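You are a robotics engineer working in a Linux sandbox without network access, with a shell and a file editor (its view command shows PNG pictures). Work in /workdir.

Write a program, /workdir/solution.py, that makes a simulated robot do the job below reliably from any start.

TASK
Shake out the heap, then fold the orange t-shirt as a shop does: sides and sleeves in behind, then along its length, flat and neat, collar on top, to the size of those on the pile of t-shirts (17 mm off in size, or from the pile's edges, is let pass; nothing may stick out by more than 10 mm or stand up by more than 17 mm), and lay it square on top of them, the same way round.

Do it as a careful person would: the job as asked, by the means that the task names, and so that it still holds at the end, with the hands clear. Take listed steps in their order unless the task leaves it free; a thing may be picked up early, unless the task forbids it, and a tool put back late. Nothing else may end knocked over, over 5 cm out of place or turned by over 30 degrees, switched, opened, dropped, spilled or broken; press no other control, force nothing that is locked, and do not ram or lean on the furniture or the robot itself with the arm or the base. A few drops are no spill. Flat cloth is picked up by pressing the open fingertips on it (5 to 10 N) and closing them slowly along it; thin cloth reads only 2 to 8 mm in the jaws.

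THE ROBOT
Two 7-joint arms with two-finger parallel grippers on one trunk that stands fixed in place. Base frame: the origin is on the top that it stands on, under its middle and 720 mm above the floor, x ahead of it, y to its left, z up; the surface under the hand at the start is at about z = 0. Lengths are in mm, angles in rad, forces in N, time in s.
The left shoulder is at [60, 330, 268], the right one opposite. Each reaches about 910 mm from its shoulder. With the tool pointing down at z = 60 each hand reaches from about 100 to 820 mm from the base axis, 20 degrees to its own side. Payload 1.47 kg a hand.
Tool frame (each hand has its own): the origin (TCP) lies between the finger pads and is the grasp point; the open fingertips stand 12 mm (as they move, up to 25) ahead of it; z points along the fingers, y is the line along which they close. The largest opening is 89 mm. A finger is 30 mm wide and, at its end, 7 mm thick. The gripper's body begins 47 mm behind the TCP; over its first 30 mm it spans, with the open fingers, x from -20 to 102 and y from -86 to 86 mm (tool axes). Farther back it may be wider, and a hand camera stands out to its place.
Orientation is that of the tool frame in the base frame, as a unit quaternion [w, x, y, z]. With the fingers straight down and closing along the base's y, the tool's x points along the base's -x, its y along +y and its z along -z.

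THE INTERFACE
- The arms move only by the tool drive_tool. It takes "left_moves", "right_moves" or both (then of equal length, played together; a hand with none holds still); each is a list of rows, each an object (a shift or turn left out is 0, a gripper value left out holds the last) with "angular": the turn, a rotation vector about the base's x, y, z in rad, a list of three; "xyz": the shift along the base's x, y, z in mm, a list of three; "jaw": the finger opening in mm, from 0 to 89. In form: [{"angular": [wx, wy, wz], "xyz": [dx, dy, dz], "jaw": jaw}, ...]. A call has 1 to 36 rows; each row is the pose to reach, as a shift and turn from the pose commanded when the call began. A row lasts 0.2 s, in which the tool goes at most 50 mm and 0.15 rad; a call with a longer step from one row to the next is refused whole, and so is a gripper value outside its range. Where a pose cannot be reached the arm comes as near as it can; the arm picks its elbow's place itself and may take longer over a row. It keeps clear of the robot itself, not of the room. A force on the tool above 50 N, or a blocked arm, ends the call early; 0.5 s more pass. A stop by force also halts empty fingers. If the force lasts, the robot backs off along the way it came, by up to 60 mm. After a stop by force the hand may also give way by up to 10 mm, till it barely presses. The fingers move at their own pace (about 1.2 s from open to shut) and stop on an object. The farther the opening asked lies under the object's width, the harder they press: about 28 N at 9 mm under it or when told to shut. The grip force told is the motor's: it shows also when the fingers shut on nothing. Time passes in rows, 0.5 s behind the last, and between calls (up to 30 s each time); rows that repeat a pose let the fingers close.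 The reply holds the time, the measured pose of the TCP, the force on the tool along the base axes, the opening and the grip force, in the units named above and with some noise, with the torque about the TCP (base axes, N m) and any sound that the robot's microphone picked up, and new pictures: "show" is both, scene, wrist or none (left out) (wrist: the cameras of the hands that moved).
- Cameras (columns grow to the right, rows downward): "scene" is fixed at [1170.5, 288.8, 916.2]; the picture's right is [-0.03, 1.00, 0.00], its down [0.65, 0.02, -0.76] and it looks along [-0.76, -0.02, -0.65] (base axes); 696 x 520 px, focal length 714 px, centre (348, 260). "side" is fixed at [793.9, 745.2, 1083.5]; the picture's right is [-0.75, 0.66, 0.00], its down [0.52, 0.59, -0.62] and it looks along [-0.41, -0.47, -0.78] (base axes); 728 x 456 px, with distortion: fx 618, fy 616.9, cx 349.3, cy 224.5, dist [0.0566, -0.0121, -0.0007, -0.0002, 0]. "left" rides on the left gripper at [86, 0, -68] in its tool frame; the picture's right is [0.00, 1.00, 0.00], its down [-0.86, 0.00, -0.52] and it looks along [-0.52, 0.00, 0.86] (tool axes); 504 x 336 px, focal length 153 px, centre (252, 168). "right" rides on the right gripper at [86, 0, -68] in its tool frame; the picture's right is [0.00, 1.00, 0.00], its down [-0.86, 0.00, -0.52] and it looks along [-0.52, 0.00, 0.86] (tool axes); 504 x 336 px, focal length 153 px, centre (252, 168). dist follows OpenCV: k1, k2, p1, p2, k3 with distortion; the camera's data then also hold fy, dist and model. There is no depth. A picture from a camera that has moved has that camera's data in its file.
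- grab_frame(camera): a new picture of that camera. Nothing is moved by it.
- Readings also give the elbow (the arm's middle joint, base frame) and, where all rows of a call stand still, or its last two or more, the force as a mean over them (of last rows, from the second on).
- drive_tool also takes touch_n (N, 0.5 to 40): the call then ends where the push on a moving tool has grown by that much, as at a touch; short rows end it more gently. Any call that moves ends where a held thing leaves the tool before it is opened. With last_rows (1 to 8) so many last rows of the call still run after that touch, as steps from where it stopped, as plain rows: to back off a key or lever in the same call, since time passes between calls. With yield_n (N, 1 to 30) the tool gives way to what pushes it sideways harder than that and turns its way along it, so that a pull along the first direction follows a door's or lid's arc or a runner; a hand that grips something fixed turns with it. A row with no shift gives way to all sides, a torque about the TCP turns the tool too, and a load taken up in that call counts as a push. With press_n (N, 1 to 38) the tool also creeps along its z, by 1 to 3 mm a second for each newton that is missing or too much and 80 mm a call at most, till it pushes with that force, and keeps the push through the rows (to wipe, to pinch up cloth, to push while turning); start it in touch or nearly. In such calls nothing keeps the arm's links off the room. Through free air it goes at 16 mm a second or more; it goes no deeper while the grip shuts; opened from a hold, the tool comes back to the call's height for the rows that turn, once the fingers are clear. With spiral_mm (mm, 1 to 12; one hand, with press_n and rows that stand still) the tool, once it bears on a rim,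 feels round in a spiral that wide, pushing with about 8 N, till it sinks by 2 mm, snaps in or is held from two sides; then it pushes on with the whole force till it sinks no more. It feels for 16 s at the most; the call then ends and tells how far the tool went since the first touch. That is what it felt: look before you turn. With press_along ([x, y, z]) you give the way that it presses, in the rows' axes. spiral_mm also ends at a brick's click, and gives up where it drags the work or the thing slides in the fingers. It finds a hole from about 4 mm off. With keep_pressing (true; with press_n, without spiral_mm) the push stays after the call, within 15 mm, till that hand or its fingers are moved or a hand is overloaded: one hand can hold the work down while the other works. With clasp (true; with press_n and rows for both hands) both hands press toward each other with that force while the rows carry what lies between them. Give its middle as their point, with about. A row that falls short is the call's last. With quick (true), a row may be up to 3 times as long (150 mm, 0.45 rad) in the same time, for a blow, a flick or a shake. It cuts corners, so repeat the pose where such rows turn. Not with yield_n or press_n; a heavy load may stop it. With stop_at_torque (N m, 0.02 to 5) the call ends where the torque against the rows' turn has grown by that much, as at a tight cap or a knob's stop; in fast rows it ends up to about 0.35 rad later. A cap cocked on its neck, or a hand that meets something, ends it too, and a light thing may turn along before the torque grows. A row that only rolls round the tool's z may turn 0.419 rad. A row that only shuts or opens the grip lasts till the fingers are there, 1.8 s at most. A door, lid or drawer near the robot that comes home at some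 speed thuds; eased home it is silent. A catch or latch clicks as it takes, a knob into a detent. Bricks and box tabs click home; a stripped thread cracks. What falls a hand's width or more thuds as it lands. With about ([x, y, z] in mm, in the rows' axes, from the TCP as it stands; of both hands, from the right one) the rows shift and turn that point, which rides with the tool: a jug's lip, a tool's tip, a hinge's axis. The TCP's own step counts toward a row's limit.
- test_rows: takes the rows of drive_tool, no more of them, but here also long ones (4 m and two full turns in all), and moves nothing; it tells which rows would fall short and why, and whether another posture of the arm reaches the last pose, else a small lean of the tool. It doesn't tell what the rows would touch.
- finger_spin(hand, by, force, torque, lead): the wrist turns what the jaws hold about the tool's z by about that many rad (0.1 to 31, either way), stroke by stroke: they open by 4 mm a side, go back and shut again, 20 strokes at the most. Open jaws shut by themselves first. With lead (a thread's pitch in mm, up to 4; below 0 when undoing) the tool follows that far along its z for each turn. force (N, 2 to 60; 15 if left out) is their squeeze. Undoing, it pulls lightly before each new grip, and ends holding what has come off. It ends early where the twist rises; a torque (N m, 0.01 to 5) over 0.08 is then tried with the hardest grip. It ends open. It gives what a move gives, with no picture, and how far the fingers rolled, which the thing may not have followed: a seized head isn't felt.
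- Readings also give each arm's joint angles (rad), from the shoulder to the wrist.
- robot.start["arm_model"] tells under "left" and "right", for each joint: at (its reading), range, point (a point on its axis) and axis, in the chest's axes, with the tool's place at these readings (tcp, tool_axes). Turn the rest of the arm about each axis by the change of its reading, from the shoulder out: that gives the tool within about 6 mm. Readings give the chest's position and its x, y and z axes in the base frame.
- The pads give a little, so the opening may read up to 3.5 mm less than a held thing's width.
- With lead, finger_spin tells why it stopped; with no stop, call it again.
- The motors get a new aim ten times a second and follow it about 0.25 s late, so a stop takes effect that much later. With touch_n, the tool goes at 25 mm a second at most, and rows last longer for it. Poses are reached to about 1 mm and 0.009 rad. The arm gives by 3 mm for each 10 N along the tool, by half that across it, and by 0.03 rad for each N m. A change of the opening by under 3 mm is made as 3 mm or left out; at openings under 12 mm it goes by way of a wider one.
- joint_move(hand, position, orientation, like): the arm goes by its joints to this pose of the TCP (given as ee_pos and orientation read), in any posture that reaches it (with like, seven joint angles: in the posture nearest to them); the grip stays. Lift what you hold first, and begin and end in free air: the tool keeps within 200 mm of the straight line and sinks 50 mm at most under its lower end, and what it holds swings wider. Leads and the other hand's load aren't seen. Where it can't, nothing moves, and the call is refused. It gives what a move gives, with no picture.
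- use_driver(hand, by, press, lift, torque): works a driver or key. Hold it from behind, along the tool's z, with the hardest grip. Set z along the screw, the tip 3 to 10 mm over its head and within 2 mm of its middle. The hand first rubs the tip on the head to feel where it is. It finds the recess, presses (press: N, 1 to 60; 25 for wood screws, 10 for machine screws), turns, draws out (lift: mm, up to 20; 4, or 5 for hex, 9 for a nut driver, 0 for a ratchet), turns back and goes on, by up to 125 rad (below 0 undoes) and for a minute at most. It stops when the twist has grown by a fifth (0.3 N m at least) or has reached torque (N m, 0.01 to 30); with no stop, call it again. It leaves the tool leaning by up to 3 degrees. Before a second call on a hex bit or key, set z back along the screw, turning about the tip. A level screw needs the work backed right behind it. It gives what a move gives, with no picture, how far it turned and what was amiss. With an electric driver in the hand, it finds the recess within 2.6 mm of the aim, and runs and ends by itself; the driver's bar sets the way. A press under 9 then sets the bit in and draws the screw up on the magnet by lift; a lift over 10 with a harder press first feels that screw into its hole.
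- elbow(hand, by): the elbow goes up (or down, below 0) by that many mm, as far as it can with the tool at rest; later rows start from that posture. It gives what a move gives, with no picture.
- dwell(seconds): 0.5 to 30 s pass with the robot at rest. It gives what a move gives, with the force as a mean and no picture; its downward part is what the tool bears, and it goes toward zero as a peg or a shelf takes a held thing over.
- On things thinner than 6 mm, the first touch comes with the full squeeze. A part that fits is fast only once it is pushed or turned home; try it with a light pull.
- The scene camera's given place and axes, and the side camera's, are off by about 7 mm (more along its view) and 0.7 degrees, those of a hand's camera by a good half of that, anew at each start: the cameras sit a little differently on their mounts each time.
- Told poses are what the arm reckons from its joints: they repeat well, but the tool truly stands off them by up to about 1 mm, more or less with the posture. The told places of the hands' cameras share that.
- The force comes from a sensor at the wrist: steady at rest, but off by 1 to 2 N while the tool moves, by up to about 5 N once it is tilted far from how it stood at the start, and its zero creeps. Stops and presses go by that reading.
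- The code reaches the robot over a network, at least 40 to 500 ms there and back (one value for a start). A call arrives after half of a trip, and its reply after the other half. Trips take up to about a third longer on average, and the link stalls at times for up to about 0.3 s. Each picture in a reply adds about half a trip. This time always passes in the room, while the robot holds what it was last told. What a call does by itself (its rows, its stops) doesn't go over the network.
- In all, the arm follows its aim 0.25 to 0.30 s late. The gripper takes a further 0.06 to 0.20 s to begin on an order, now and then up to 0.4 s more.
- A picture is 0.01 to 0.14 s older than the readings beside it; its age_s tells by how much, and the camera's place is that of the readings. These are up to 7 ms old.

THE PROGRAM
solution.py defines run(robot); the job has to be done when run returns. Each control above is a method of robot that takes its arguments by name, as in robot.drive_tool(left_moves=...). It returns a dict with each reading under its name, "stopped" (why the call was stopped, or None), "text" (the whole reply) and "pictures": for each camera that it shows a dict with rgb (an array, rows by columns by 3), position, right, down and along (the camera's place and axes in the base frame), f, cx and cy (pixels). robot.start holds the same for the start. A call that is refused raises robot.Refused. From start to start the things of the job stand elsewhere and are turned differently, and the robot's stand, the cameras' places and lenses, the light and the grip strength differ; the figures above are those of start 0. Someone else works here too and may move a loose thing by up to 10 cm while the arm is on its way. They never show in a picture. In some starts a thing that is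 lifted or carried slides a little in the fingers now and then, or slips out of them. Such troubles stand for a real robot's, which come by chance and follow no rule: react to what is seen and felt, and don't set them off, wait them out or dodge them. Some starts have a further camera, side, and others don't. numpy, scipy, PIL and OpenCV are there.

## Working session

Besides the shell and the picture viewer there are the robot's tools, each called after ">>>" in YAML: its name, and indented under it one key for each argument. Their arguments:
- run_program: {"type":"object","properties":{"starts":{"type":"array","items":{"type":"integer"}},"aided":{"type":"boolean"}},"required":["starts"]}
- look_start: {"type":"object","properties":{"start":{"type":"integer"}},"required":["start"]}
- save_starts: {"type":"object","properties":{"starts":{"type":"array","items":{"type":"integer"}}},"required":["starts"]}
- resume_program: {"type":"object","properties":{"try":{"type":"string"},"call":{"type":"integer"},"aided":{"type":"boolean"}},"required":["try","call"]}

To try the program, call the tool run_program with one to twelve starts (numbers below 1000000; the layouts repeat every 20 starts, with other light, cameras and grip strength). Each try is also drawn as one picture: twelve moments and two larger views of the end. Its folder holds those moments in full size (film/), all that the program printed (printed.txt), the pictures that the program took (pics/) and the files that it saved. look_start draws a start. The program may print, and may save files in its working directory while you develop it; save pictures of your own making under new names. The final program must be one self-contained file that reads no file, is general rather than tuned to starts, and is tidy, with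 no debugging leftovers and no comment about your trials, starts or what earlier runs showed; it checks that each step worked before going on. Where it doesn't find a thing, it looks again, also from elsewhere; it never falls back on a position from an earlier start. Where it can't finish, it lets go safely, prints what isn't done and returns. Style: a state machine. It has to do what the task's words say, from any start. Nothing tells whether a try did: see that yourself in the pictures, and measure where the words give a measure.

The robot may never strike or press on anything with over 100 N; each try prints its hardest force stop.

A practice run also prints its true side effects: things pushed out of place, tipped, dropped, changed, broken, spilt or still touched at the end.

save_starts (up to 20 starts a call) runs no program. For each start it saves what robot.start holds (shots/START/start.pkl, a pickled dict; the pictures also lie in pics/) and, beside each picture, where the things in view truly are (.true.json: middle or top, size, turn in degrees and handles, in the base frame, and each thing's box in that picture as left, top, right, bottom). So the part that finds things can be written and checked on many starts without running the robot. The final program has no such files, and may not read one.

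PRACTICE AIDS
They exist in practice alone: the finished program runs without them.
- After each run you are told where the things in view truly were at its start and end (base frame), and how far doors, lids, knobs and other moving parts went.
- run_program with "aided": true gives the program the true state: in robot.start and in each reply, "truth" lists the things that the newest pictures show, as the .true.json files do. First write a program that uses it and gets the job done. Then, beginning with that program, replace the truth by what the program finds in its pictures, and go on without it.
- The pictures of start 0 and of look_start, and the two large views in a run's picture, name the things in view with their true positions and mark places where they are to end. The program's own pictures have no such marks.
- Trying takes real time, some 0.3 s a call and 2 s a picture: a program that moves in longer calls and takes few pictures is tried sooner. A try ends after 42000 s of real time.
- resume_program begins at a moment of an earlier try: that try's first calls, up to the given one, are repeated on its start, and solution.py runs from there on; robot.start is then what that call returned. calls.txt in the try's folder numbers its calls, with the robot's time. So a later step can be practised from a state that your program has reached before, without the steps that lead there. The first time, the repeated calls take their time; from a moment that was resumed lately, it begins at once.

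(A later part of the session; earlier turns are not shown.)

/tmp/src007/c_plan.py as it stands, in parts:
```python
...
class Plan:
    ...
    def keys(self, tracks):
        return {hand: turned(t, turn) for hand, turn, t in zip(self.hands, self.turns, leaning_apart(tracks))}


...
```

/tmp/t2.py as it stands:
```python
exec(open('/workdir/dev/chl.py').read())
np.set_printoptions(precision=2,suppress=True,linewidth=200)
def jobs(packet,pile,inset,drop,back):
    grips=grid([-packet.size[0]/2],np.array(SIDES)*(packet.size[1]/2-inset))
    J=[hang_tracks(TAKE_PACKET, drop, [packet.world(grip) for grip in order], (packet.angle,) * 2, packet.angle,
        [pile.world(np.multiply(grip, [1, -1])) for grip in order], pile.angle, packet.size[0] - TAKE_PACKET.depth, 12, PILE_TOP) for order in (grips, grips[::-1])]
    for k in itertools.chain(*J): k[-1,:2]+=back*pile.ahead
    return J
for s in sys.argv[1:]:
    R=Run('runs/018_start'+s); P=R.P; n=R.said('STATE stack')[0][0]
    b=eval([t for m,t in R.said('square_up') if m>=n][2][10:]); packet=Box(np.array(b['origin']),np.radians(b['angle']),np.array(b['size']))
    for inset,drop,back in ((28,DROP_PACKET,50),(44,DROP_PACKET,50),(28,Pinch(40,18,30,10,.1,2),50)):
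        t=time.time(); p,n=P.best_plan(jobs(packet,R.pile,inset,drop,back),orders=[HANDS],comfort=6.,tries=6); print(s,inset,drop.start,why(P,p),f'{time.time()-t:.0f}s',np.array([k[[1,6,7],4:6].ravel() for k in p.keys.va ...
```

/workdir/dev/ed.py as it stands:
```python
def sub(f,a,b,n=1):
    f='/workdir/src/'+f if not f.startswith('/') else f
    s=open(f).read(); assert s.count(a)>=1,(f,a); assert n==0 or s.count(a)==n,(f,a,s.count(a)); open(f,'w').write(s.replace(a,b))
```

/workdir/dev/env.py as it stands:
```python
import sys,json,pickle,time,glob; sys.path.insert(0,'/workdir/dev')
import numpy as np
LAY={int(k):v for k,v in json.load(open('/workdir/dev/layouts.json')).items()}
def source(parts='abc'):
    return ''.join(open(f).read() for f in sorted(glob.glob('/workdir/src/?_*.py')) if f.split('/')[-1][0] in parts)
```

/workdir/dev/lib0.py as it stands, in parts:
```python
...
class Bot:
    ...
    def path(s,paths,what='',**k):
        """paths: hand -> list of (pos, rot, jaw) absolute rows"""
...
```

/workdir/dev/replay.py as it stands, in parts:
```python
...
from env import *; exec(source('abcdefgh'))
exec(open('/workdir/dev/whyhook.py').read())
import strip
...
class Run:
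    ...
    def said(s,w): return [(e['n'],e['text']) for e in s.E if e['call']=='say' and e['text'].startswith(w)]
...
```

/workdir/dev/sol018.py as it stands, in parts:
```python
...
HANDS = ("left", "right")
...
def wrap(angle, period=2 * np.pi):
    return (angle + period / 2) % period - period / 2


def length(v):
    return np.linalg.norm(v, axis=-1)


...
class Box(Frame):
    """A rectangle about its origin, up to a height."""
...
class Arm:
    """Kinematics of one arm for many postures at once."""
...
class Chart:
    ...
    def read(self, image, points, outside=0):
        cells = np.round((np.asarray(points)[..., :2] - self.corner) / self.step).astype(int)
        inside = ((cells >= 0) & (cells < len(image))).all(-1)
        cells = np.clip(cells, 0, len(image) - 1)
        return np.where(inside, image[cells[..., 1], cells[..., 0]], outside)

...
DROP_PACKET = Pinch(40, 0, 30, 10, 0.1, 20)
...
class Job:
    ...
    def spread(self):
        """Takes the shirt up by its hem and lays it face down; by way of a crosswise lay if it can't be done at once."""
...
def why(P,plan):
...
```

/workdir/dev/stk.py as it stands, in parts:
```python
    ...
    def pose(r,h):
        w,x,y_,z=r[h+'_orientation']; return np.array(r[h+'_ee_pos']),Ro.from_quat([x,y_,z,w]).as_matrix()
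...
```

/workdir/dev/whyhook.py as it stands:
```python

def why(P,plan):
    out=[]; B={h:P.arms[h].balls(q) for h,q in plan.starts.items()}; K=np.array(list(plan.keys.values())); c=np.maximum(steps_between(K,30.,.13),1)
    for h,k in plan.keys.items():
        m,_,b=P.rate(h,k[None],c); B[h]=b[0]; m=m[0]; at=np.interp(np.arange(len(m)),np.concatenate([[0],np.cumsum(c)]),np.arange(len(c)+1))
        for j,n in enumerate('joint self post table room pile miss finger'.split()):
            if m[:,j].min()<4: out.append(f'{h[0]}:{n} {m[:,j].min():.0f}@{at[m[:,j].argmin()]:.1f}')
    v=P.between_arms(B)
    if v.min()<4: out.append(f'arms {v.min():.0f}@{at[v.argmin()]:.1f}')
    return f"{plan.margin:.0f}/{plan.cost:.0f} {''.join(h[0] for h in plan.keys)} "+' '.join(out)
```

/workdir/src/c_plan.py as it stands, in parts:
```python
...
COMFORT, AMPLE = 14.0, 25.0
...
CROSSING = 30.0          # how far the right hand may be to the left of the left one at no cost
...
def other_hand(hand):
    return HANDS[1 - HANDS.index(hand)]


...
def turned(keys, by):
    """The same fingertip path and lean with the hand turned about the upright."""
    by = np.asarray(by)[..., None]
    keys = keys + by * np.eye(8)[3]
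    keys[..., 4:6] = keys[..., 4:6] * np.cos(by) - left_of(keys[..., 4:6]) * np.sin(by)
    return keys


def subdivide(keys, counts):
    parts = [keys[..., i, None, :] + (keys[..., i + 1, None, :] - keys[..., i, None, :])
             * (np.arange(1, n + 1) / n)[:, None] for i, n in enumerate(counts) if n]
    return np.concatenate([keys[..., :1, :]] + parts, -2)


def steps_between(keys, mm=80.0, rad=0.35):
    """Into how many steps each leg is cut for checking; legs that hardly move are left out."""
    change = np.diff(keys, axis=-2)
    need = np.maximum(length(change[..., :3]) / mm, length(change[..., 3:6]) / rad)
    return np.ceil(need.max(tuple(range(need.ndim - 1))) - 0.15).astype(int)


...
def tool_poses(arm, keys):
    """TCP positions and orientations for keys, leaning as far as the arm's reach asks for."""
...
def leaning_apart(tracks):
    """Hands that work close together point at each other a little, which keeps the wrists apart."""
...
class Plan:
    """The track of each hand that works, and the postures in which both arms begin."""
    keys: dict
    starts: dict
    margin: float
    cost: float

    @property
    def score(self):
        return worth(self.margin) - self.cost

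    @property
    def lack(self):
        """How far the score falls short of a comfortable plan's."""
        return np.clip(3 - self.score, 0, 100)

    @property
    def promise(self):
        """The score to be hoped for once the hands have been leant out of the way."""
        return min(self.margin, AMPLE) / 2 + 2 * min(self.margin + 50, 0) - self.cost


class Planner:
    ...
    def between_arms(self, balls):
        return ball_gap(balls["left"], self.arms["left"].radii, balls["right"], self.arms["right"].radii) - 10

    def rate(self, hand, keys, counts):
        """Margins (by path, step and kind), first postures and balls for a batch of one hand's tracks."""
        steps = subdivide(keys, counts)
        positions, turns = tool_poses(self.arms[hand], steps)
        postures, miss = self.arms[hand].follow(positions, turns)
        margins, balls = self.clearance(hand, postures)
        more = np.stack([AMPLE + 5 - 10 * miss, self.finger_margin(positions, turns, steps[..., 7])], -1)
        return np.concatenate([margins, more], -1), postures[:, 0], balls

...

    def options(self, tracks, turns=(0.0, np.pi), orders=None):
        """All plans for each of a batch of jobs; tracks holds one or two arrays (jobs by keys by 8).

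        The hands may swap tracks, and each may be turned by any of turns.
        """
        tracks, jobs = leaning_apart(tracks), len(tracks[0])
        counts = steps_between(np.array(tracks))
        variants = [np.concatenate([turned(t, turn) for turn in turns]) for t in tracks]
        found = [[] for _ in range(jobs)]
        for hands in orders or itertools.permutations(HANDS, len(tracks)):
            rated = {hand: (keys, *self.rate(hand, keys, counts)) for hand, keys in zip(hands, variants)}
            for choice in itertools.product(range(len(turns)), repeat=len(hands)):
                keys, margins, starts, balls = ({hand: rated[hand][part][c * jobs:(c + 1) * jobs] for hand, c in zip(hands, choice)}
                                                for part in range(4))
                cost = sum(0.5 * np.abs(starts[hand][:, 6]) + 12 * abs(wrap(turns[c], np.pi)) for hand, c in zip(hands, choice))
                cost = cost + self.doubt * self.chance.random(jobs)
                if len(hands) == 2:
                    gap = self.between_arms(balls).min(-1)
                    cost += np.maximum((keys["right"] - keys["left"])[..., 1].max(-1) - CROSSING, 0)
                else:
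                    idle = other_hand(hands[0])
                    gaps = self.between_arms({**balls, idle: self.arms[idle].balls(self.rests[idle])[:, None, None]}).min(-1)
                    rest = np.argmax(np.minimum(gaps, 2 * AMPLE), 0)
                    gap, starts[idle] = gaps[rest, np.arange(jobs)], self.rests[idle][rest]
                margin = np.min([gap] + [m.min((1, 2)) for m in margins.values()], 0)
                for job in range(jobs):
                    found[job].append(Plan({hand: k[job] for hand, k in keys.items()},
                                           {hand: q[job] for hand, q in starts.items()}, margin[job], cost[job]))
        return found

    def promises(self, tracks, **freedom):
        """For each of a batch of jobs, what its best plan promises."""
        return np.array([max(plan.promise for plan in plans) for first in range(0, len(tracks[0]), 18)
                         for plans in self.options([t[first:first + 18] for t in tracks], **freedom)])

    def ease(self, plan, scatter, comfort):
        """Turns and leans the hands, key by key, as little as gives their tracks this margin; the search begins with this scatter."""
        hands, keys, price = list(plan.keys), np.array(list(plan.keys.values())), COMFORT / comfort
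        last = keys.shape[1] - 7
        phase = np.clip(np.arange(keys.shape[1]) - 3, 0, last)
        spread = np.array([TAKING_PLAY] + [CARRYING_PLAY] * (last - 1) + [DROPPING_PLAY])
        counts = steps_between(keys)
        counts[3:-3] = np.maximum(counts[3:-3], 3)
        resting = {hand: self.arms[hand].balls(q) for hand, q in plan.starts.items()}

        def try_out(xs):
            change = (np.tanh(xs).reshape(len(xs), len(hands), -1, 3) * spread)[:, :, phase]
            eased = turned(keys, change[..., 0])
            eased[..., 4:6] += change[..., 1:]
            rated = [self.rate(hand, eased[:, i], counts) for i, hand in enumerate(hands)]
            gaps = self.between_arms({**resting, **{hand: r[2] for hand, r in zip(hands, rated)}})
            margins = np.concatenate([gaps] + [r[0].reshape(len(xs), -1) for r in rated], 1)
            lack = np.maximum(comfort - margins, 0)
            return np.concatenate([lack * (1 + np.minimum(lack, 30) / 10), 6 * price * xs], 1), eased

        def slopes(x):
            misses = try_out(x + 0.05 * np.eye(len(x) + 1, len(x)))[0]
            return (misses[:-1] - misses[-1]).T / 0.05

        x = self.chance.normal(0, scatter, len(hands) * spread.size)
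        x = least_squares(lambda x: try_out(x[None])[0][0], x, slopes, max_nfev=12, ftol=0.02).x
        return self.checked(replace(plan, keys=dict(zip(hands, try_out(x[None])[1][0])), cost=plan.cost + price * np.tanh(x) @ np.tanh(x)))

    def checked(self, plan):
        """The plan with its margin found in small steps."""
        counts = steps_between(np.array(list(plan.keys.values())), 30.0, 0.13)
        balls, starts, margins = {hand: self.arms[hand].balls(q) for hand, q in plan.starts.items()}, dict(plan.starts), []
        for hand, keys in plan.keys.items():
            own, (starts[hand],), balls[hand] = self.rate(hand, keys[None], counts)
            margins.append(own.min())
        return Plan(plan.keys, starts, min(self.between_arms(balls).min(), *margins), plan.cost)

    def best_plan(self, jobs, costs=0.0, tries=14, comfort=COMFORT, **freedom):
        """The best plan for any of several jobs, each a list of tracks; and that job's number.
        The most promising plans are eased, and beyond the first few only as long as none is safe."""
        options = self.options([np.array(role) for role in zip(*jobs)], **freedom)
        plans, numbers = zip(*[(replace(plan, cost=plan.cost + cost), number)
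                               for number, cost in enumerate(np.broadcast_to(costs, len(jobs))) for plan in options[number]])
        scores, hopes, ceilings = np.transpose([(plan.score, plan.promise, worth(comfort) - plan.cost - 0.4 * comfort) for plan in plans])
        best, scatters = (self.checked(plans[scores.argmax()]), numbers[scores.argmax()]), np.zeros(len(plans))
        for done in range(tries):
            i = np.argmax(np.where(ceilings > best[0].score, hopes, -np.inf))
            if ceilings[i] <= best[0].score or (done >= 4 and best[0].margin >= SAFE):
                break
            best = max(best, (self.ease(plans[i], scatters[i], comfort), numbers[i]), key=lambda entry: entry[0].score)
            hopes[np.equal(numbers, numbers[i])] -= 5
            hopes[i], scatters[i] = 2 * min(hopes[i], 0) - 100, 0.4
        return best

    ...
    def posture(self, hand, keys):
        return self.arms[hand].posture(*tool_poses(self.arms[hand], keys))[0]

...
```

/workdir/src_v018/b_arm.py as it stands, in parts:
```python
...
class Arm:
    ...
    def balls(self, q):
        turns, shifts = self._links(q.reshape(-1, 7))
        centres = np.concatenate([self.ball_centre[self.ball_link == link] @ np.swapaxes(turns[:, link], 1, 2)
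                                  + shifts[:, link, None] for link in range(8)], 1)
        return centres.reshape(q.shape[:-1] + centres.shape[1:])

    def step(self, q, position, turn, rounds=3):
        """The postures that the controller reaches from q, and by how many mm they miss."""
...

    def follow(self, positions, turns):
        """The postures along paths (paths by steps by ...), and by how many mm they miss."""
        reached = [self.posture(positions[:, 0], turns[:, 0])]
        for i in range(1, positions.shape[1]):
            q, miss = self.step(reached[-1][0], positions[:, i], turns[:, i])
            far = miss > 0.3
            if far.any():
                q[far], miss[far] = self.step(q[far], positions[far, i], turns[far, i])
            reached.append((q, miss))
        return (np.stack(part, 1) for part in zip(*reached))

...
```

```bash
cd /workdir && cat > /tmp/e1.py <<'E'
exec(open('/workdir/dev/ed.py').read())
sub('c_plan.py','''            lack = np.maximum(comfort - margins, 0)
            return np.concatenate([lack * (1 + np.minimum(lack, 30) / 10), 6 * price * xs], 1), eased''','''            lack = np.maximum(comfort - margins, 0)
            return np.concatenate([price * lack * (1 + np.minimum(lack, 30) / 10), 6 * xs], 1), eased''')
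E
python3 /tmp/e1.py; sed -i 's/comfort=6.,tries=6/comfort=5.,tries=6/' /tmp/t2.py; (python3 /tmp/t2.py 153 148 > /tmp/o1 &  python3 /tmp/t2.py 157 144 > /tmp/o2; wait; cat /tmp/o1 /tmp/o2)
```

```text
153 28 0 -15/11 lr r:self -15@9.0 arms 4@4.0 21s [ 0.26  0.42  0.12  0.41 -0.35  0.35 -0.25  0.37  0.02  0.37  0.26  0.37]
153 44 0 -15/16 lr l:joint 4@9.0 r:self -15@9.0 r:room -7@9.6 r:pile 3@7.0 arms 3@0.8 22s [-0.22 -0.37  0.18 -0.18 -0.24  0.09 -0.22  0.26 -0.    0.42 -0.33  0.72]
153 28 18 1/13 lr r:self -1@9.0 arms 4@6.9 14s [ 0.3   0.32  0.4   0.11  0.19  0.12 -0.2   0.31  0.31  0.31  0.11  0.51]
148 28 0 -0/27 lr r:finger 2@3.0 arms -0@9.0 14s [ 0.28  0.59 -0.76 -0.03 -0.03  0.04 -0.16  0.37  0.4   0.72 -0.28  0.26]
148 44 0 -2/31 lr r:joint 3@9.0 arms -2@3.0 13s [ 0.32  0.35 -0.22  0.26  0.31 -0.07 -0.12  0.25  0.36  0.83  0.22  0.65]
148 28 18 -6/7 lr l:post -6@7.0 arms 4@5.4 11s [ 0.27  0.2  -0.04  0.22  0.06  0.1   0.17 -0.32  0.15 -0.33  0.02 -0.4 ]
157 28 0 4/14 lr  13s [ 0.23  0.31  0.32  0.23  0.13  0.26  0.15 -0.23 -0.07 -0.34  0.18 -0.44]
157 44 0 -4/22 lr l:post -4@9.0 arms -0@4.1 19s [ 0.27  0.5  -0.07 -0.01  0.18  0.52  0.24 -0.22 -0.53 -0.69  0.25 -0.27]
157 28 18 -21/8 lr l:post -23@9.0 r:pile 3@3.0 arms -6@9.0 15s [ 0.26  0.34  0.18  0.21  0.02 -0.08  0.19 -0.14 -0.12 -0.32  0.12 -0.43]
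144 28 0 -4/8 lr l:post -4@9.0 r:room 4@5.0 arms 2@4.5 16s [ 0.24  0.16 -0.23  0.29  0.1   0.25  0.26 -0.13 -0.03 -0.15  0.03 -0.44]
144 44 0 -6/13 lr l:post -6@9.0 arms 2@5.9 16s [ 0.2   0.35 -0.2   0.12  0.07  0.31  0.24 -0.23 -0.29 -0.45  0.13 -0.33]
144 28 18 -7/8 lr l:joint -0@9.0 l:post -8@9.0 14s [-0.25 -0.23 -0.17 -0.5  -0.19 -0.26 -0.25  0.09  0.15  0.17 -0.05  0.42]
```

```bash
cd /workdir && grep -n "eye(8)\|\b8\b" src/c_plan.py src/e_move.py src/g_paths.py src/h_job.py | cut -c1-170 | head -30; grep -n "7:\]" src/*.py | cut -c1-150
```

```text
src/c_plan.py:12:TIGHTEST = -8.0          # the least margin with which a path is still taken; the balls are then just apart
src/c_plan.py:15:TAKING_PLAY, CARRYING_PLAY, DROPPING_PLAY = (0.5, 0.0, 0.5), (0.7, 0.8, 0.6), (0.5, 0.35, 0.5)
src/c_plan.py:37:    return keys + by * np.eye(8)[2]
src/c_plan.py:41:    return keys + (opening - keys[..., 7:]) * np.eye(8)[7]
src/c_plan.py:47:    keys = keys + by * np.eye(8)[3]
src/c_plan.py:174:        return 3 * np.maximum(beside, corners[..., 2] - self.pile.top).min(-1) + 8
src/c_plan.py:177:        """All plans for each of a batch of jobs; tracks holds one or two arrays (jobs by keys by 8).
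src/c_plan.py:267:        few = np.argsort(costs - self.promises([np.array(role) for role in zip(*jobs)], **freedom))[:8]
src/e_move.py:162:        facings, pitches, backs = (part.ravel() for part in np.meshgrid(np.arange(8) * np.pi / 4, (0.55, 0.25), (back, back + 130)))
src/e_move.py:176:        plan = self.reachable(sorted((plan for plan in plans if plan.margin >= TIGHTEST), key=merit, reverse=True)[:8])
src/g_paths.py:41:TAKE_EDGE = Pinch(36, 8, 24, 2.5)
src/g_paths.py:54:    height = 0.9 * (length(goal - drawn) / 2 - take.depth) + 8
src/g_paths.py:97:                       [place.world([-8, side * half]) for side in sides], place.angle, BODY_LENGTH - TAKE_EDGE.depth, 20)
src/g_paths.py:172:        batches = [(tips_tracks(tips[::order], inwards[::order], places), costs - 15 * order * unit(tips[0] - tips[1]) @ direction(1.8))
src/h_job.py:32:        if self._go(lambda k: [raised(k[1], 22), raised(k[1], 8), k[1]], (STEADY, 8, 4)):
src/h_job.py:46:            self._go(lambda k: [raised(k[3], GIVE), raised(k[2], GIVE), raised(k[1], GIVE), k[0]], (10, 4, 8, STEADY))
src/c_plan.py:41:    return keys + (opening - keys[..., 7:]) * np.eye(8)[7]
src/d_see.py:298:            inner, outer = profile[:, :7].mean(1), profile[:, -7:].mean(1)
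src/d_see.py:300:                     & (view.sample(view.redness, pixels)[:, -7:].min(1) > ORANGE))
```

```bash
cd /workdir && cat > /tmp/e1.py <<'E'
exec(open('/workdir/dev/ed.py').read())
sub('b_arm.py','''    def follow(self, positions, turns):
        """The postures along paths (paths by steps by ...), and by how many mm they miss."""
        reached = [self.posture(positions[:, 0], turns[:, 0])]
''','''    def follow(self, positions, turns, swing):
        """The postures along paths (paths by steps by ...), and by how many mm they miss.
        At their start the elbow is swung aside, by a roll of the upper arm."""
        reached = [self.posture(positions[:, 0], turns[:, 0])]
        for _ in range(3 * np.any(swing)):
            reached = [self.step(reached[0][0] + np.outer(swing, np.eye(7)[2]) / 3, positions[:, 0], turns[:, 0])]
''')
sub('c_plan.py','''    """The track of each hand that works, and the postures in which both arms begin."""
    keys: dict
    starts: dict
    margin: float
    cost: float
''','''    """The track of each hand that works, the postures in which both arms begin, and how far their elbows are swung aside."""
    keys: dict
    starts: dict
    margin: float
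    cost: float
    swings: tuple = (0.0, 0.0)
''')
sub('c_plan.py','def rate(self, hand, keys, counts):','def rate(self, hand, keys, counts, swing=0.0):')
sub('c_plan.py','self.arms[hand].follow(positions, turns)','self.arms[hand].follow(positions, turns, swing)')
sub('c_plan.py','''            change = (np.tanh(xs).reshape(len(xs), len(hands), -1, 3) * spread)[:, :, phase]
            eased = turned(keys, change[..., 0])
            eased[..., 4:6] += change[..., 1:]
            rated = [self.rate(hand, eased[:, i], counts) for i, hand in enumerate(hands)]''','''            shares = np.tanh(xs).reshape(len(xs), len(hands), -1)
            change, swings = (shares[..., 1:].reshape(len(xs), len(hands), -1, 3) * spread)[:, :, phase], ELBOW_PLAY * shares[..., 0]
            eased = turned(keys, change[..., 0])
            eased[..., 4:6] += change[..., 1:]
            rated = [self.rate(hand, eased[:, i], counts, swings[:, i]) for i, hand in enumerate(hands)]''')
sub('c_plan.py','6 * xs], 1), eased','6 * xs], 1), eased, swings')
sub('c_plan.py','len(hands) * spread.size)','len(hands) * (spread.size + 1))')
sub('c_plan.py','''        return self.checked(replace(plan, keys=dict(zip(hands, try_out(x[None])[1][0])), cost=plan.cost + price * np.tanh(x) @ np.tanh(x)))''',
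'''        _, (eased,), (swings,) = try_out(x[None])
        return self.checked(replace(plan, keys=dict(zip(hands, eased)), swings=swings, cost=plan.cost + price * np.tanh(x) @ np.tanh(x)))''')
sub('c_plan.py','''        for hand, keys in plan.keys.items():
            own, (starts[hand],), balls[hand] = self.rate(hand, keys[None], counts)
            margins.append(own.min())
        return Plan(plan.keys, starts, min(self.between_arms(balls).min(), *margins), plan.cost)''','''        for (hand, keys), swing in zip(plan.keys.items(), plan.swings):
            own, (starts[hand],), balls[hand] = self.rate(hand, keys[None], counts, swing)
            margins.append(own.min())
        return replace(plan, starts=starts, margin=min(self.between_arms(balls).min(), *margins))''')
sub('c_plan.py','''(0.7, 0.8, 0.6), (0.5, 0.35, 0.5)
''','''(0.7, 0.8, 0.6), (0.5, 0.35, 0.5)
ELBOW_PLAY = 2.5
''')
E
python3 /tmp/e1.py; python3 - <<'E'
s=open('/workdir/dev/whyhook.py').read()
s=s.replace("for h,k in plan.keys.items():\n        m,_,b=P.rate(h,k[None],c)","for (h,k),sw in zip(plan.keys.items(),plan.swings):\n        m,_,b=P.rate(h,k[None],c,sw)").replace("""for h in plan.keys)} "+""","""for h in plan.keys)} q2 {np.round([plan.starts[h][2] for h in plan.keys],1)} "+""")
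open('/workdir/dev/whyhook.py','w').write(s)
E
(python3 /tmp/t2.py 153 148 > /tmp/o1 2>&1 &  python3 /tmp/t2.py 157 144 > /tmp/o2; wait; cat /tmp/o1 /tmp/o2)
```

```text
153 28 0 -14/12 lr q2 [-0.2 -0.3] r:joint -8@9.6 r:self -14@9.0 arms 3@4.0 22s [ 0.26  0.38  0.16  0.39 -0.34  0.34 -0.25  0.4  -0.05  0.4   0.3   0.43]
153 44 0 -15/17 lr q2 [-0.3 -0.1] l:joint 2@9.0 r:self -15@9.0 r:room -9@9.6 r:pile 3@7.0 arms 3@1.0 22s [-0.22 -0.35  0.26 -0.27 -0.3   0.19 -0.24  0.27  0.06  0.36 -0.32  0.73]
153 28 18 -2/2 lr q2 [-0.8 -0. ] l:joint 1@9.0 r:self -4@9.0 18s [-0.25 -0.2   0.02 -0.2   0.06 -0.09 -0.25  0.18  0.01  0.21  0.11  0.2 ]
148 28 0 -14/6 lr q2 [0.1 0.2] l:post -14@6.9 20s [ 0.24  0.26  0.2   0.14 -0.01  0.06  0.19 -0.28 -0.14 -0.27  0.04 -0.34]
148 44 0 -13/10 lr q2 [0.2 0.2] l:post -13@9.2 r:room 3@5.0 arms 1@4.5 12s [ 0.25  0.48  0.4   0.08  0.15  0.11  0.27 -0.22  0.14 -0.47 -0.08 -0.52]
148 28 18 -5/28 lr q2 [-0.5 -0.3] l:room 3@3.8 r:pile 3@3.0 arms -7@9.0 11s [ 0.17  0.62 -0.02  0.14  0.09  0.5  -0.32 -0.17  0.24  0.83 -0.22  0.74]
157 28 0 -17/12 lr q2 [0.4 0.3] l:post -17@9.0 r:room 4@4.5 r:pile 1@3.0 arms -9@9.0 17s [ 0.25  0.27  0.15  0.08  0.18 -0.02  0.15 -0.25 -0.16 -0.39  0.05 -0.45]
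157 44 0 1/22 lr q2 [-0.6  0.3] r:room 4@9.6 arms 1@6.7 12s [ 0.15  0.46  0.32  0.4   0.05  0.4   0.21 -0.34 -0.33 -0.44  0.19 -0.24]
157 28 18 3/18 lr q2 [-1.6 -0.1] arms 3@3.2 11s [ 0.29  0.55 -0.02  0.35 -0.    0.13 -0.15  0.21 -0.03  0.73  0.01  0.66]
144 28 0 -11/13 lr q2 [1.  0.4] l:post -11@9.0 r:room 3@9.8 arms 2@5.6 15s [-0.25 -0.33  0.35 -0.11 -0.18 -0.33 -0.25  0.13 -0.05  0.12 -0.07  0.31]
144 44 0 -6/14 lr q2 [-0.6  0.7] l:post -6@9.0 arms 4@3.3 19s [ 0.26  0.55  0.07  0.19  0.22  0.38 -0.19  0.46  0.24  0.25  0.16  0.63]
144 28 18 -4/12 lr q2 [0.4 0.4] l:joint 1@9.0 l:post -5@9.0 r:room 4@9.8 arms 3@4.2 15s [-0.26 -0.34  0.11  0.11 -0.2  -0.26 -0.25  0.14  0.22  0.31 -0.02  0.25]
```

```bash
cd /workdir && cat > /tmp/t3.py <<'E'
exec(open('/tmp/t2.py').read().split("for s in sys.argv")[0])
for s in sys.argv[1:]:
    R=Run('runs/018_start'+s); P=R.P; n=R.said('STATE stack')[0][0]
    b=eval([t for m,t in R.said('square_up') if m>=n][2][10:]); packet=Box(np.array(b['origin']),np.radians(b['angle']),np.array(b['size']))
    J=jobs(packet,R.pile,28,DROP_PACKET,50); O=P.options([np.array(r) for r in zip(*J)],orders=[HANDS])
    for p in sorted(sum(O,[]),key=lambda p:-p.promise)[:4]: print(s,why(P,P.checked(p)))
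    p=max(sum(O,[]),key=lambda p:p.promise); k=p.keys['left']; arm=P.arms['left']; c=np.maximum(steps_between(k,30,.13),1); at=np.r_[0,np.cumsum(c)]
    for sw in (-2,-1,0,1,2):
        q,miss=arm.follow(*tool_poses(arm,subdivide(k[None],c)),sw); q=q[0]; B=arm.balls(q); G=np.linalg.norm(B[:,:,None]-P.post[0],axis=-1)-arm.radii[:,None]-P.post[1]; G[:,arm.ball_link<2]=999
        i,j,l=np.unravel_index(G.argmin(),G.shape); print(sw,'q0',q[0],'q9',q[at[9]],'gap',G.min().round(),'link',arm.ball_link[j],B[i,j].round(),P.post[0][l])
E
python3 /tmp/t3.py 148 157
```

```text
148 -39/2 lr q2 [ 0. -0.] l:post -39@6.9 r:room -37@5.0 r:pile -9@3.0 r:finger 1@3.0 arms -32@9.0
148 -58/1 lr q2 [ 0. -0.] l:post -39@6.9 r:room -37@5.0 r:pile -9@3.0 r:finger 1@3.0 arms -58@4.5
148 -185/84 lr q2 [-0.  0.] l:pile -9@3.0 l:finger 1@3.0 r:joint -185@6.0 r:self -18@9.8 r:room -68@6.4 arms -69@9.0
148 -216/1 lr q2 [ 0. -0.] l:joint -216@9.0 l:post -39@6.9 r:room -37@5.0 r:pile -9@3.0 r:finger 1@3.0 arms -32@9.0
-2 q0 [ 1.76  0.34 -1.38  2.12  0.64  1.19 -1.91] q9 [ 2.32  1.49 -1.6   1.47  1.26  1.47  0.66] gap -50.0 link 4 [-64.   5. 386.] [-48.   0. 380.]
-1 q0 [ 0.96  0.09 -0.5   2.14  0.35  1.06 -1.69] q9 [ 0.99  0.77  0.63  1.52 -0.77  1.14  1.69] gap 120.0 link 6 [142.   1. 462.] [-48.   0. 460.]
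0 q0 [ 0.45  0.08  0.03  2.15  0.3   1.04 -1.65] q9 [-1.   -0.92  2.19  1.54  0.51  1.03  0.96] gap -27.0 link 4 [ -7.  -5. 455.] [-48.   0. 460.]
1 q0 [-0.07  0.09  0.56  2.15  0.25  1.03 -1.61] q9 [-0.83 -1.31  1.73  1.49  1.06  1.31  0.72] gap -55.0 link 4 [-55.   6. 410.] [-48.   0. 420.]
2 q0 [-0.8   0.16  1.32  2.16  0.12  1.   -1.51] q9 [-1.93 -0.68  3.45  1.54 -0.55  1.04  1.58] gap 110.0 link 4 [128.  11. 523.] [-48.   0. 540.]
157 -72/1 lr q2 [ 0.  -0.1] l:post -72@9.4 r:room -48@9.8 r:pile -17@3.0 r:finger -13@3.0 arms -56@4.5
157 -72/2 lr q2 [ 0.  -0.1] l:post -72@9.4 r:joint -43@4.0 r:room -48@9.8 r:pile -17@3.0 r:finger -13@3.0 arms -23@9.0
157 -160/1 lr q2 [ 0.  -0.1] l:joint -160@9.0 l:post -73@9.4 r:room -48@9.8 r:pile -17@3.0 r:finger -13@3.0 arms -23@9.0
157 -160/2 lr q2 [ 0.  -0.1] l:joint -160@9.0 l:post -73@9.4 r:joint -43@4.0 r:room -48@9.8 r:pile -17@3.0 r:finger -13@3.0 arms -23@9.0
-2 q0 [ 2.    0.57 -1.62  2.16  0.81  1.34 -2.14] q9 [ 2.69  1.79 -1.82  1.85  1.53  1.67  0.38] gap -52.0 link 5 [-60.  -2. 381.] [-48.   0. 380.]
-1 q0 [ 1.05  0.02 -0.5   2.21  0.3   1.06 -1.75] q9 [ 0.82  0.63  0.92  1.9  -0.91  1.05  1.73] gap 58.0 link 6 [ 79.   0. 406.] [-48.   0. 420.]
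0 q0 [ 0.53  0.02  0.02  2.21  0.28  1.06 -1.74] q9 [-0.5  -0.89  1.94  1.92  0.71  0.92  0.69] gap -61.0 link 5 [-46.  -1. 422.] [-48.   0. 420.]
1 q0 [ 0.02  0.02  0.53  2.21  0.27  1.06 -1.73] q9 [-0.4  -1.39  1.59  1.87  1.21  1.31  0.44] gap -51.0 link 5 [-60.   4. 336.] [-48.   0. 340.]
2 q0 [-0.95  0.52  1.61  2.22 -0.31  1.06 -1.27] q9 [-1.82 -0.44  3.46  1.94 -0.55  0.85  1.52] gap 52.0 link 4 [ 71. -11. 450.] [-48.   0. 460.]
```

```bash
cd /workdir && cat > /tmp/t4.py <<'E'
import sys; sys.path.insert(0,'dev')
from env import *; exec(source('abc'))
import glob
np.set_printoptions(precision=2,suppress=True,linewidth=200)
for d in sorted(glob.glob('runs/018_*')):
    E=[json.loads(l) for l in open(d+'/log.jsonl')]; A={h:Arm(E[0]['r'],h) for h in HANDS}; prev=E[0]['r']; state=''
    for e in E[1:]:
        if e['call']=='say':
            if e['text'].startswith('STATE'): state=e['text'].split()[1]
            continue
        r=e['r']
        if 'left_joint angles' not in r: continue
        if e['call']=='drive_tool' and not r.get('stopped'):
            for h in HANDS:
                rows=e['args'].get(h+'_moves') or []
                if len(rows)<12: continue
                q=np.array([prev[h+'_joint angles']]); q0=q[0]; (p,),(M,)=A[h].pose(q)
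                for row in rows: q,_=A[h].step(q,(p+row.get('xyz',0))[None],(Rotation.from_rotvec(row.get('angular',[0,0,0])).as_matrix()@M)[None],4)
                t=np.array(r[h+'_joint angles']); err=np.abs(q[0]-t).max(); b=length(A[h].balls(q[0])-A[h].balls(t)).max()
                if b>12 or (state=='stack' and d[-3:] in('148','157','144')): print(d[-3:],e['n'],state,h[0],f'{err:.2f} {b:.0f}mm',q0[:3],q[0,:3],t[:3])
        prev=r
E
python3 /tmp/t4.py | head -50
```

```text
140 170 fold_sides r 0.23 19mm [1.29 1.02 0.03] [0.26 0.71 0.93] [0.24 0.72 0.92]
142 59 spread l 0.23 16mm [0.09 0.45 0.11] [0.18 0.24 0.06] [ 0.4   0.25 -0.18]
142 59 spread r 0.29 45mm [-1.07 -0.86  2.25] [-0.87 -0.47  2.03] [-1.09 -0.33  2.31]
142 75 fold_sides r 0.67 103mm [ 1.73  0.59 -1.3 ] [ 3.52  0.53 -3.05] [ 2.99  0.65 -2.45]
144 55 spread l 0.14 20mm [ 0.29 -0.29  0.22] [ 0.74 -0.56 -0.11] [ 0.61 -0.56 -0.05]
144 127 stack l 0.03 6mm [0.34 0.35 0.05] [-0.31 -0.39  1.89] [-0.29 -0.41  1.86]
144 127 stack r 0.06 4mm [0.74 0.25 0.04] [ 0.7  -0.11 -0.38] [ 0.65 -0.11 -0.33]
144 128 stack l 0.07 13mm [-0.29 -0.41  1.86] [ 0.21 -0.42  1.26] [ 0.18 -0.46  1.29]
144 128 stack r 0.05 6mm [ 0.65 -0.11 -0.33] [ 0.59 -0.42 -0.31] [ 0.64 -0.42 -0.35]
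147 58 spread r 1.46 274mm [ 0.24 -0.52  0.06] [0.58 0.71 0.91] [-0.88 -0.71  2.24]
147 59 spread r 0.09 13mm [-0.88 -0.71  2.24] [-0.56 -0.14  1.9 ] [-0.64 -0.1   1.99]
147 74 fold_sides r 1.74 159mm [ 0.33  0.54 -0.02] [0.27 0.1  0.04] [-1.07  0.55  1.33]
147 75 fold_sides r 0.74 123mm [-1.07  0.55  1.33] [-2.85  0.53  3.04] [-2.23  0.69  2.35]
147 106 fold_length r 0.11 22mm [1.04 0.06 0.1 ] [ 1.62 -0.72 -2.  ] [ 1.57 -0.78 -1.96]
147 107 fold_length r 0.05 13mm [ 1.57 -0.78 -1.96] [ 0.91 -0.54 -1.12] [ 0.95 -0.57 -1.16]
148 90 fold_sides l 0.11 25mm [0.43 0.39 0.98] [ 0.37 -0.59  0.92] [ 0.47 -0.54  0.82]
148 125 stack l 0.03 6mm [0.34 0.32 0.03] [0.61 0.65 0.83] [0.64 0.64 0.8 ]
148 125 stack r 0.01 1mm [0.64 0.16 0.04] [ 0.43  0.11 -0.24] [ 0.42  0.11 -0.23]
150 91 fold_sides l 0.06 14mm [ 0.21 -0.32  0.07] [0.38 0.49 1.  ] [0.44 0.45 0.94]
150 92 fold_sides l 0.06 15mm [0.44 0.45 0.94] [ 0.29 -0.53  0.94] [ 0.35 -0.48  0.9 ]
150 107 fold_length r 0.07 13mm [0.28 0.32 0.25] [0.65 0.46 0.95] [0.71 0.42 0.88]
152 74 fold_sides l 0.05 13mm [ 0.18 -0.32  0.06] [0.31 0.51 1.  ] [0.36 0.47 0.95]
152 75 fold_sides l 0.08 21mm [0.36 0.47 0.95] [ 0.21 -0.56  0.96] [ 0.29 -0.5   0.89]
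152 107 fold_length r 0.13 29mm [0.8  0.57 0.94] [ 0.24 -0.32  1.29] [ 0.37 -0.22  1.18]
153 58 spread l 0.42 59mm [ 0.15 -0.04  0.08] [0.65 0.98 0.21] [ 0.91  0.97 -0.21]
157 89 fold_sides l 0.67 192mm [ 0.2  -0.18  0.08] [-0.29 -0.39  1.84] [0.28 0.28 1.2 ]
157 90 fold_sides l 0.14 39mm [0.28 0.28 1.2 ] [ 0.57 -0.77  0.8 ] [ 0.71 -0.68  0.67]
157 106 fold_length r 0.19 44mm [0.67 0.55 1.  ] [-0.54  0.34  2.15] [-0.36  0.48  2.01]
157 127 stack l 0.02 3mm [0.33 0.31 0.07] [ 0.11 -0.65  0.93] [ 0.12 -0.64  0.92]
157 127 stack r 0.10 8mm [ 0.93  0.04 -0.1 ] [ 0.9  -0.09 -0.53] [ 0.8  -0.09 -0.43]
157 129 stack l 0.02 5mm [-0.65 -0.55  1.96] [-0.35 -0.38  1.62] [-0.35 -0.39  1.62]
157 129 stack r 0.03 5mm [ 0.62 -0.07 -0.69] [ 0.39 -0.68 -0.64] [ 0.37 -0.68 -0.62]
158 110 fold_length r 0.16 18mm [0.35 0.59 0.13] [-0.3  -0.38  1.59] [-0.3  -0.44  1.62]
158 111 fold_length r 0.05 14mm [-0.3  -0.44  1.62] [ 0.15 -0.52  0.84] [ 0.1  -0.55  0.89]
```

```bash
cd /workdir && cat > /tmp/e1.py <<'E'
exec(open('/workdir/dev/ed.py').read())
s=open('/workdir/src/c_plan.py').read()
a=s.index('    def options(self'); b=s.index('    def promises(self')
s=s[:a]+'''    def options(self, tracks, turns=(0.0, np.pi), orders=None, swings=(0.0,)):
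        """All plans for each of a batch of jobs; tracks holds one or two arrays (jobs by keys by 8).

        The hands may swap tracks, each may be turned by any of turns, and its elbow may be swung by any of swings.
        """
        tracks, jobs = leaning_apart(tracks), len(tracks[0])
        counts, ways = steps_between(np.array(tracks)), np.array(list(itertools.product(turns, swings)))
        variants = [np.concatenate([turned(t, turn) for turn in ways[:, 0]]) for t in tracks]
        prices = 12 * np.abs(wrap(ways[:, 0], np.pi)) + np.abs(ways[:, 1])
        found = [[] for _ in range(jobs)]
        for hands in orders or itertools.permutations(HANDS, len(tracks)):
            rated = {hand: (keys, *self.rate(hand, keys, counts, np.repeat(ways[:, 1], jobs))) for hand, keys in zip(hands, variants)}
            for choice in itertools.product(range(len(ways)), repeat=len(hands)):
                keys, margins, starts, balls = ({hand: rated[hand][part][c * jobs:(c + 1) * jobs] for hand, c in zip(hands, choice)}
                                                for part in range(4))
                cost = sum(0.5 * np.abs(starts[hand][:, 6]) + prices[c] for hand, c in zip(hands, choice))
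                cost = cost + self.doubt * self.chance.random(jobs)
                if len(hands) == 2:
                    gap = self.between_arms(balls).min(-1)
                    cost += np.maximum((keys["right"] - keys["left"])[..., 1].max(-1) - CROSSING, 0)
                else:
                    idle = other_hand(hands[0])
                    gaps = self.between_arms({**balls, idle: self.arms[idle].balls(self.rests[idle])[:, None, None]}).min(-1)
                    rest = np.argmax(np.minimum(gaps, 2 * AMPLE), 0)
                    gap, starts[idle] = gaps[rest, np.arange(jobs)], self.rests[idle][rest]
                margins = np.array([gap] + [m.min((1, 2)) for m in margins.values()])
                for job in range(jobs):
                    found[job].append(Plan({hand: k[job] for hand, k in keys.items()}, {hand: q[job] for hand, q in starts.items()},
                                           margins[:, job].min(), cost[job], ways[choice, 1], np.minimum(margins[:, job], 0).sum()))
        return found

'''+s[b:]
open('/workdir/src/c_plan.py','w').write(s)
sub('c_plan.py','''    swings: tuple = (0.0, 0.0)
''','''    swings: np.ndarray
    trouble: float    # the sum of what each arm, and the gap between them, lacks before the plan is eased
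''')
sub('c_plan.py','return min(self.margin, AMPLE) / 2 + 2 * min(self.margin + 50, 0) - self.cost','return np.clip(self.margin, 0, AMPLE) / 2 + 0.4 * self.trouble + 2 * min(self.margin + 50, 0) - self.cost')
sub('c_plan.py','[:, :, phase], ELBOW_PLAY * shares[..., 0]','[:, :, phase], plan.swings + shares[..., 0]')
sub('c_plan.py','ELBOW_PLAY = 2.5\n','ELBOW_SWINGS = (-1.2, 0.0, 1.2)\n')
sub('c_plan.py','options = self.options([np.array(role) for role in zip(*jobs)], **freedom)\n        plans','options = self.options([np.array(role) for role in zip(*jobs)], swings=ELBOW_SWINGS, **freedom)\n        plans')
sub('c_plan.py','''            hopes[np.equal(numbers, numbers[i])] -= 5
''','''            hopes -= 3 * np.equal(numbers, numbers[i]) + 12 * (firsts == firsts[i]).all(1)
''')
sub('c_plan.py','''        for done in range(tries):''','''        firsts = np.array([np.ravel([keys[0] for keys in plan.keys.values()]) for plan in plans])
        for done in range(tries):''')
E
python3 /tmp/e1.py; (python3 /tmp/t2.py 153 148 > /tmp/o1 2>&1 &  python3 /tmp/t2.py 157 144 > /tmp/o2; wait; cat /tmp/o1 /tmp/o2)
```

```text
153 28 0 -15/6 lr q2 [-0.8 -0. ] l:joint 1@9.0 r:self -15@9.0 r:room 0@9.6 13s [-0.25 -0.21 -0.09 -0.18  0.16  0.11 -0.25  0.19 -0.    0.19  0.21  0.3 ]
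153 44 0 -16/9 lr q2 [-0.8 -0.6] l:joint 3@9.0 r:self -16@9.0 arms 2@5.1 17s [-0.25 -0.32 -0.15 -0.27  0.25 -0.06 -0.26  0.27  0.02  0.37  0.2   0.43]
153 28 18 -0/7 lr q2 [-0.7 -0.2] r:self -2@9.0 arms 3@5.2 15s [ 0.25  0.44  0.13  0.4  -0.05  0.4  -0.22  0.37  0.08  0.37  0.13  0.37]
148 28 0 4/7 lr q2 [-0.6  0.8] r:room 4@4.8 arms 4@5.5 12s [ 0.23  0.33  0.07  0.35 -0.06  0.01  0.22 -0.2  -0.15 -0.16 -0.08 -0.41]
148 44 0 -7/8 lr q2 [-0.6  0.5] r:room 4@4.5 arms -7@9.0 11s [ 0.23  0.44 -0.19  0.41  0.02  0.18  0.25 -0.32 -0.03 -0.36 -0.06 -0.55]
148 28 18 2/5 lr q2 [-0.6  0.6] r:room 4@4.5 arms 1@9.0 7s [ 0.25  0.25 -0.11  0.26 -0.06  0.12  0.19 -0.28  0.07 -0.25 -0.11 -0.33]
157 28 0 4/9 lr q2 [-0.6  0.1]  10s [ 0.28  0.24 -0.03  0.27  0.02  0.47  0.15 -0.23 -0.16 -0.3   0.04 -0.52]
157 44 0 4/14 lr q2 [-0.6  0.2] arms 4@9.0 9s [ 0.23  0.54 -0.11  0.31  0.13  0.37  0.25 -0.2  -0.47 -0.39  0.12 -0.49]
157 28 18 -7/7 lr q2 [-0.6  0.4] arms -9@9.0 14s [ 0.25  0.32 -0.    0.27  0.01  0.25  0.16 -0.19 -0.09 -0.27 -0.05 -0.41]
144 28 0 3/5 lr q2 [-0.6  0.7] r:room 3@9.8 arms 4@5.6 9s [ 0.25  0.18 -0.    0.18  0.01  0.22  0.25 -0.17 -0.   -0.19 -0.02 -0.27]
144 44 0 -1/15 lr q2 [-0.6  0.2] arms -1@9.0 17s [ 0.26  0.52 -0.14  0.08 -0.09  0.52 -0.2   0.48  0.47  0.63  0.08  0.48]
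144 28 18 4/6 lr q2 [-0.6  0.1]  10s [ 0.25  0.18  0.08  0.16 -0.1   0.18  0.25 -0.14 -0.11 -0.16  0.16 -0.21]
```

```bash
cd /workdir && python3 - <<'E'
import json,glob,numpy as np
R=[]
for d in glob.glob('runs/01[78]_*'):
    for l in open(d+'/log.jsonl'):
        e=json.loads(l)
        if e['call']=='joint_move' and 'refused' not in e['r']:
            a=np.array(e['args']['like']); b=np.array(e['r'][e['args']['hand']+'_joint angles']); R.append((abs(a[2]),np.abs(a-b).max()))
        elif e['call']=='joint_move': print(d,e['r']['refused'][:120])
R=np.array(R)
for lo,hi in((0,.2),(.2,.5),(.5,1),(1,4)):
    m=(R[:,0]>=lo)&(R[:,0]<hi); print(lo,hi,m.sum(),np.percentile(R[m,1],[50,90,100]).round(3) if m.any() else '')
E
cat /tmp/rp.py; sed -n 1,60p dev/trace.py
```

```text
0 0.2 1014 [0.021 0.063 0.334]
0.2 0.5 7 [0.009 0.185 0.422]
0.5 1 0 
1 4 2 [0.024 0.03  0.031]
exec(open('/workdir/dev/chl.py').read())
for s in sys.argv[1:]:
    s,up=s.split(':'); d=f'runs/{s}'; P=setup(d); R=Run(d); n,t=[x for x in R.said('STATE spread')][0]; z=[f for f in sorted(glob.glob(d+'/patch*.npz')) if int(f[-7:-4])<=n][-1]
    p=patch_of(z); hem=find_hems(p)[0]; grips=hem.world(hem_grips(p,hem)); pr=[t for m,t in R.said('LOOK') if m<=n][-1].split()[-1]
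    t=time.time(); pl=Places(P); F,plan=pl.plan_spreading(grips,hem.angle,up=='u')
    print('==',s,'print',pr,'hem',np.round(hem.origin),round(np.degrees(hem.angle)),'->',np.round(F.origin),round(np.degrees(F.angle)),plan and why(P,plan),f'{time.time()-t:.0f}s',flush=True)
    print('     lacks',[round(pl._lack_at_side(F,o)) for o in(1,-1)],np.round(pl.plan_length_fold(F,grid([0.],[62.,-62]))[:2]),flush=True)

# ======== development only
import sys as _sys
def _trace(robot):
    say=robot.say
    r1=lambda v:np.round(v,1).tolist() if not isinstance(v,str) else v
    def wrap_state(name):
        f=getattr(Job,name)
        def g(self):
            say('STATE',name,'t',self.hands.reading.get('t'),'real',round(_time.time()-robot._t))
            if _time.time()-robot._t>LIMIT and name not in('check',): say('out of time'); return 'done'
            try: return f(self)
            except Setback as e: say('SETBACK',name,e); raise
        setattr(Job,name,g)
    for n in STATES: wrap_state(n)
    take=Handling.take
    def take2(self,plan,patch,*a,**k):
        say('PLAN',why(self.hands.planner,plan),'from',[np.round(t[3,:2]).tolist() for t in plan.keys.values()],'to',[np.round(t[-4,:2]).tolist() for t in plan.keys.values()],'lean/pitch',[np.round(t[[3,-4],4:6],2).ravel().tolist() for t in plan.keys.values()])
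        return take(self,plan,patch,*a,**k)
    Handling.take=take2
    look=Job.look_at_shirt
    def look2(self,*a,**k):
        p=look(self,*a,**k); np.savez_compressed(f'patch{robot._n:03d}.npz',outline=p.outline,z=k.get('z',3.))
        say('LOOK area',round(p.area),'print',round(p.print_area)); return p
    Job.look_at_shirt=look2
    for name in('fit_body','fit_strip','square_up'):
        def mk(name,f):
            def g(*a,**k):
                b=f(*a,**k); say(name,{n:r1(np.degrees(v) if n=='angle' else v) for n,v in vars(b).items()}); return b
            return g
        globals()[name]=mk(name,globals()[name])
STATES=['survey','find_again','inspect','shake_out','spread','fold_sides','fold_length','stack','check']
LIMIT=11000
def variant(s): pass
def run(robot):
    robot=Logged(robot); variant(start_no()); _trace(robot)
    Job(robot).run()
```

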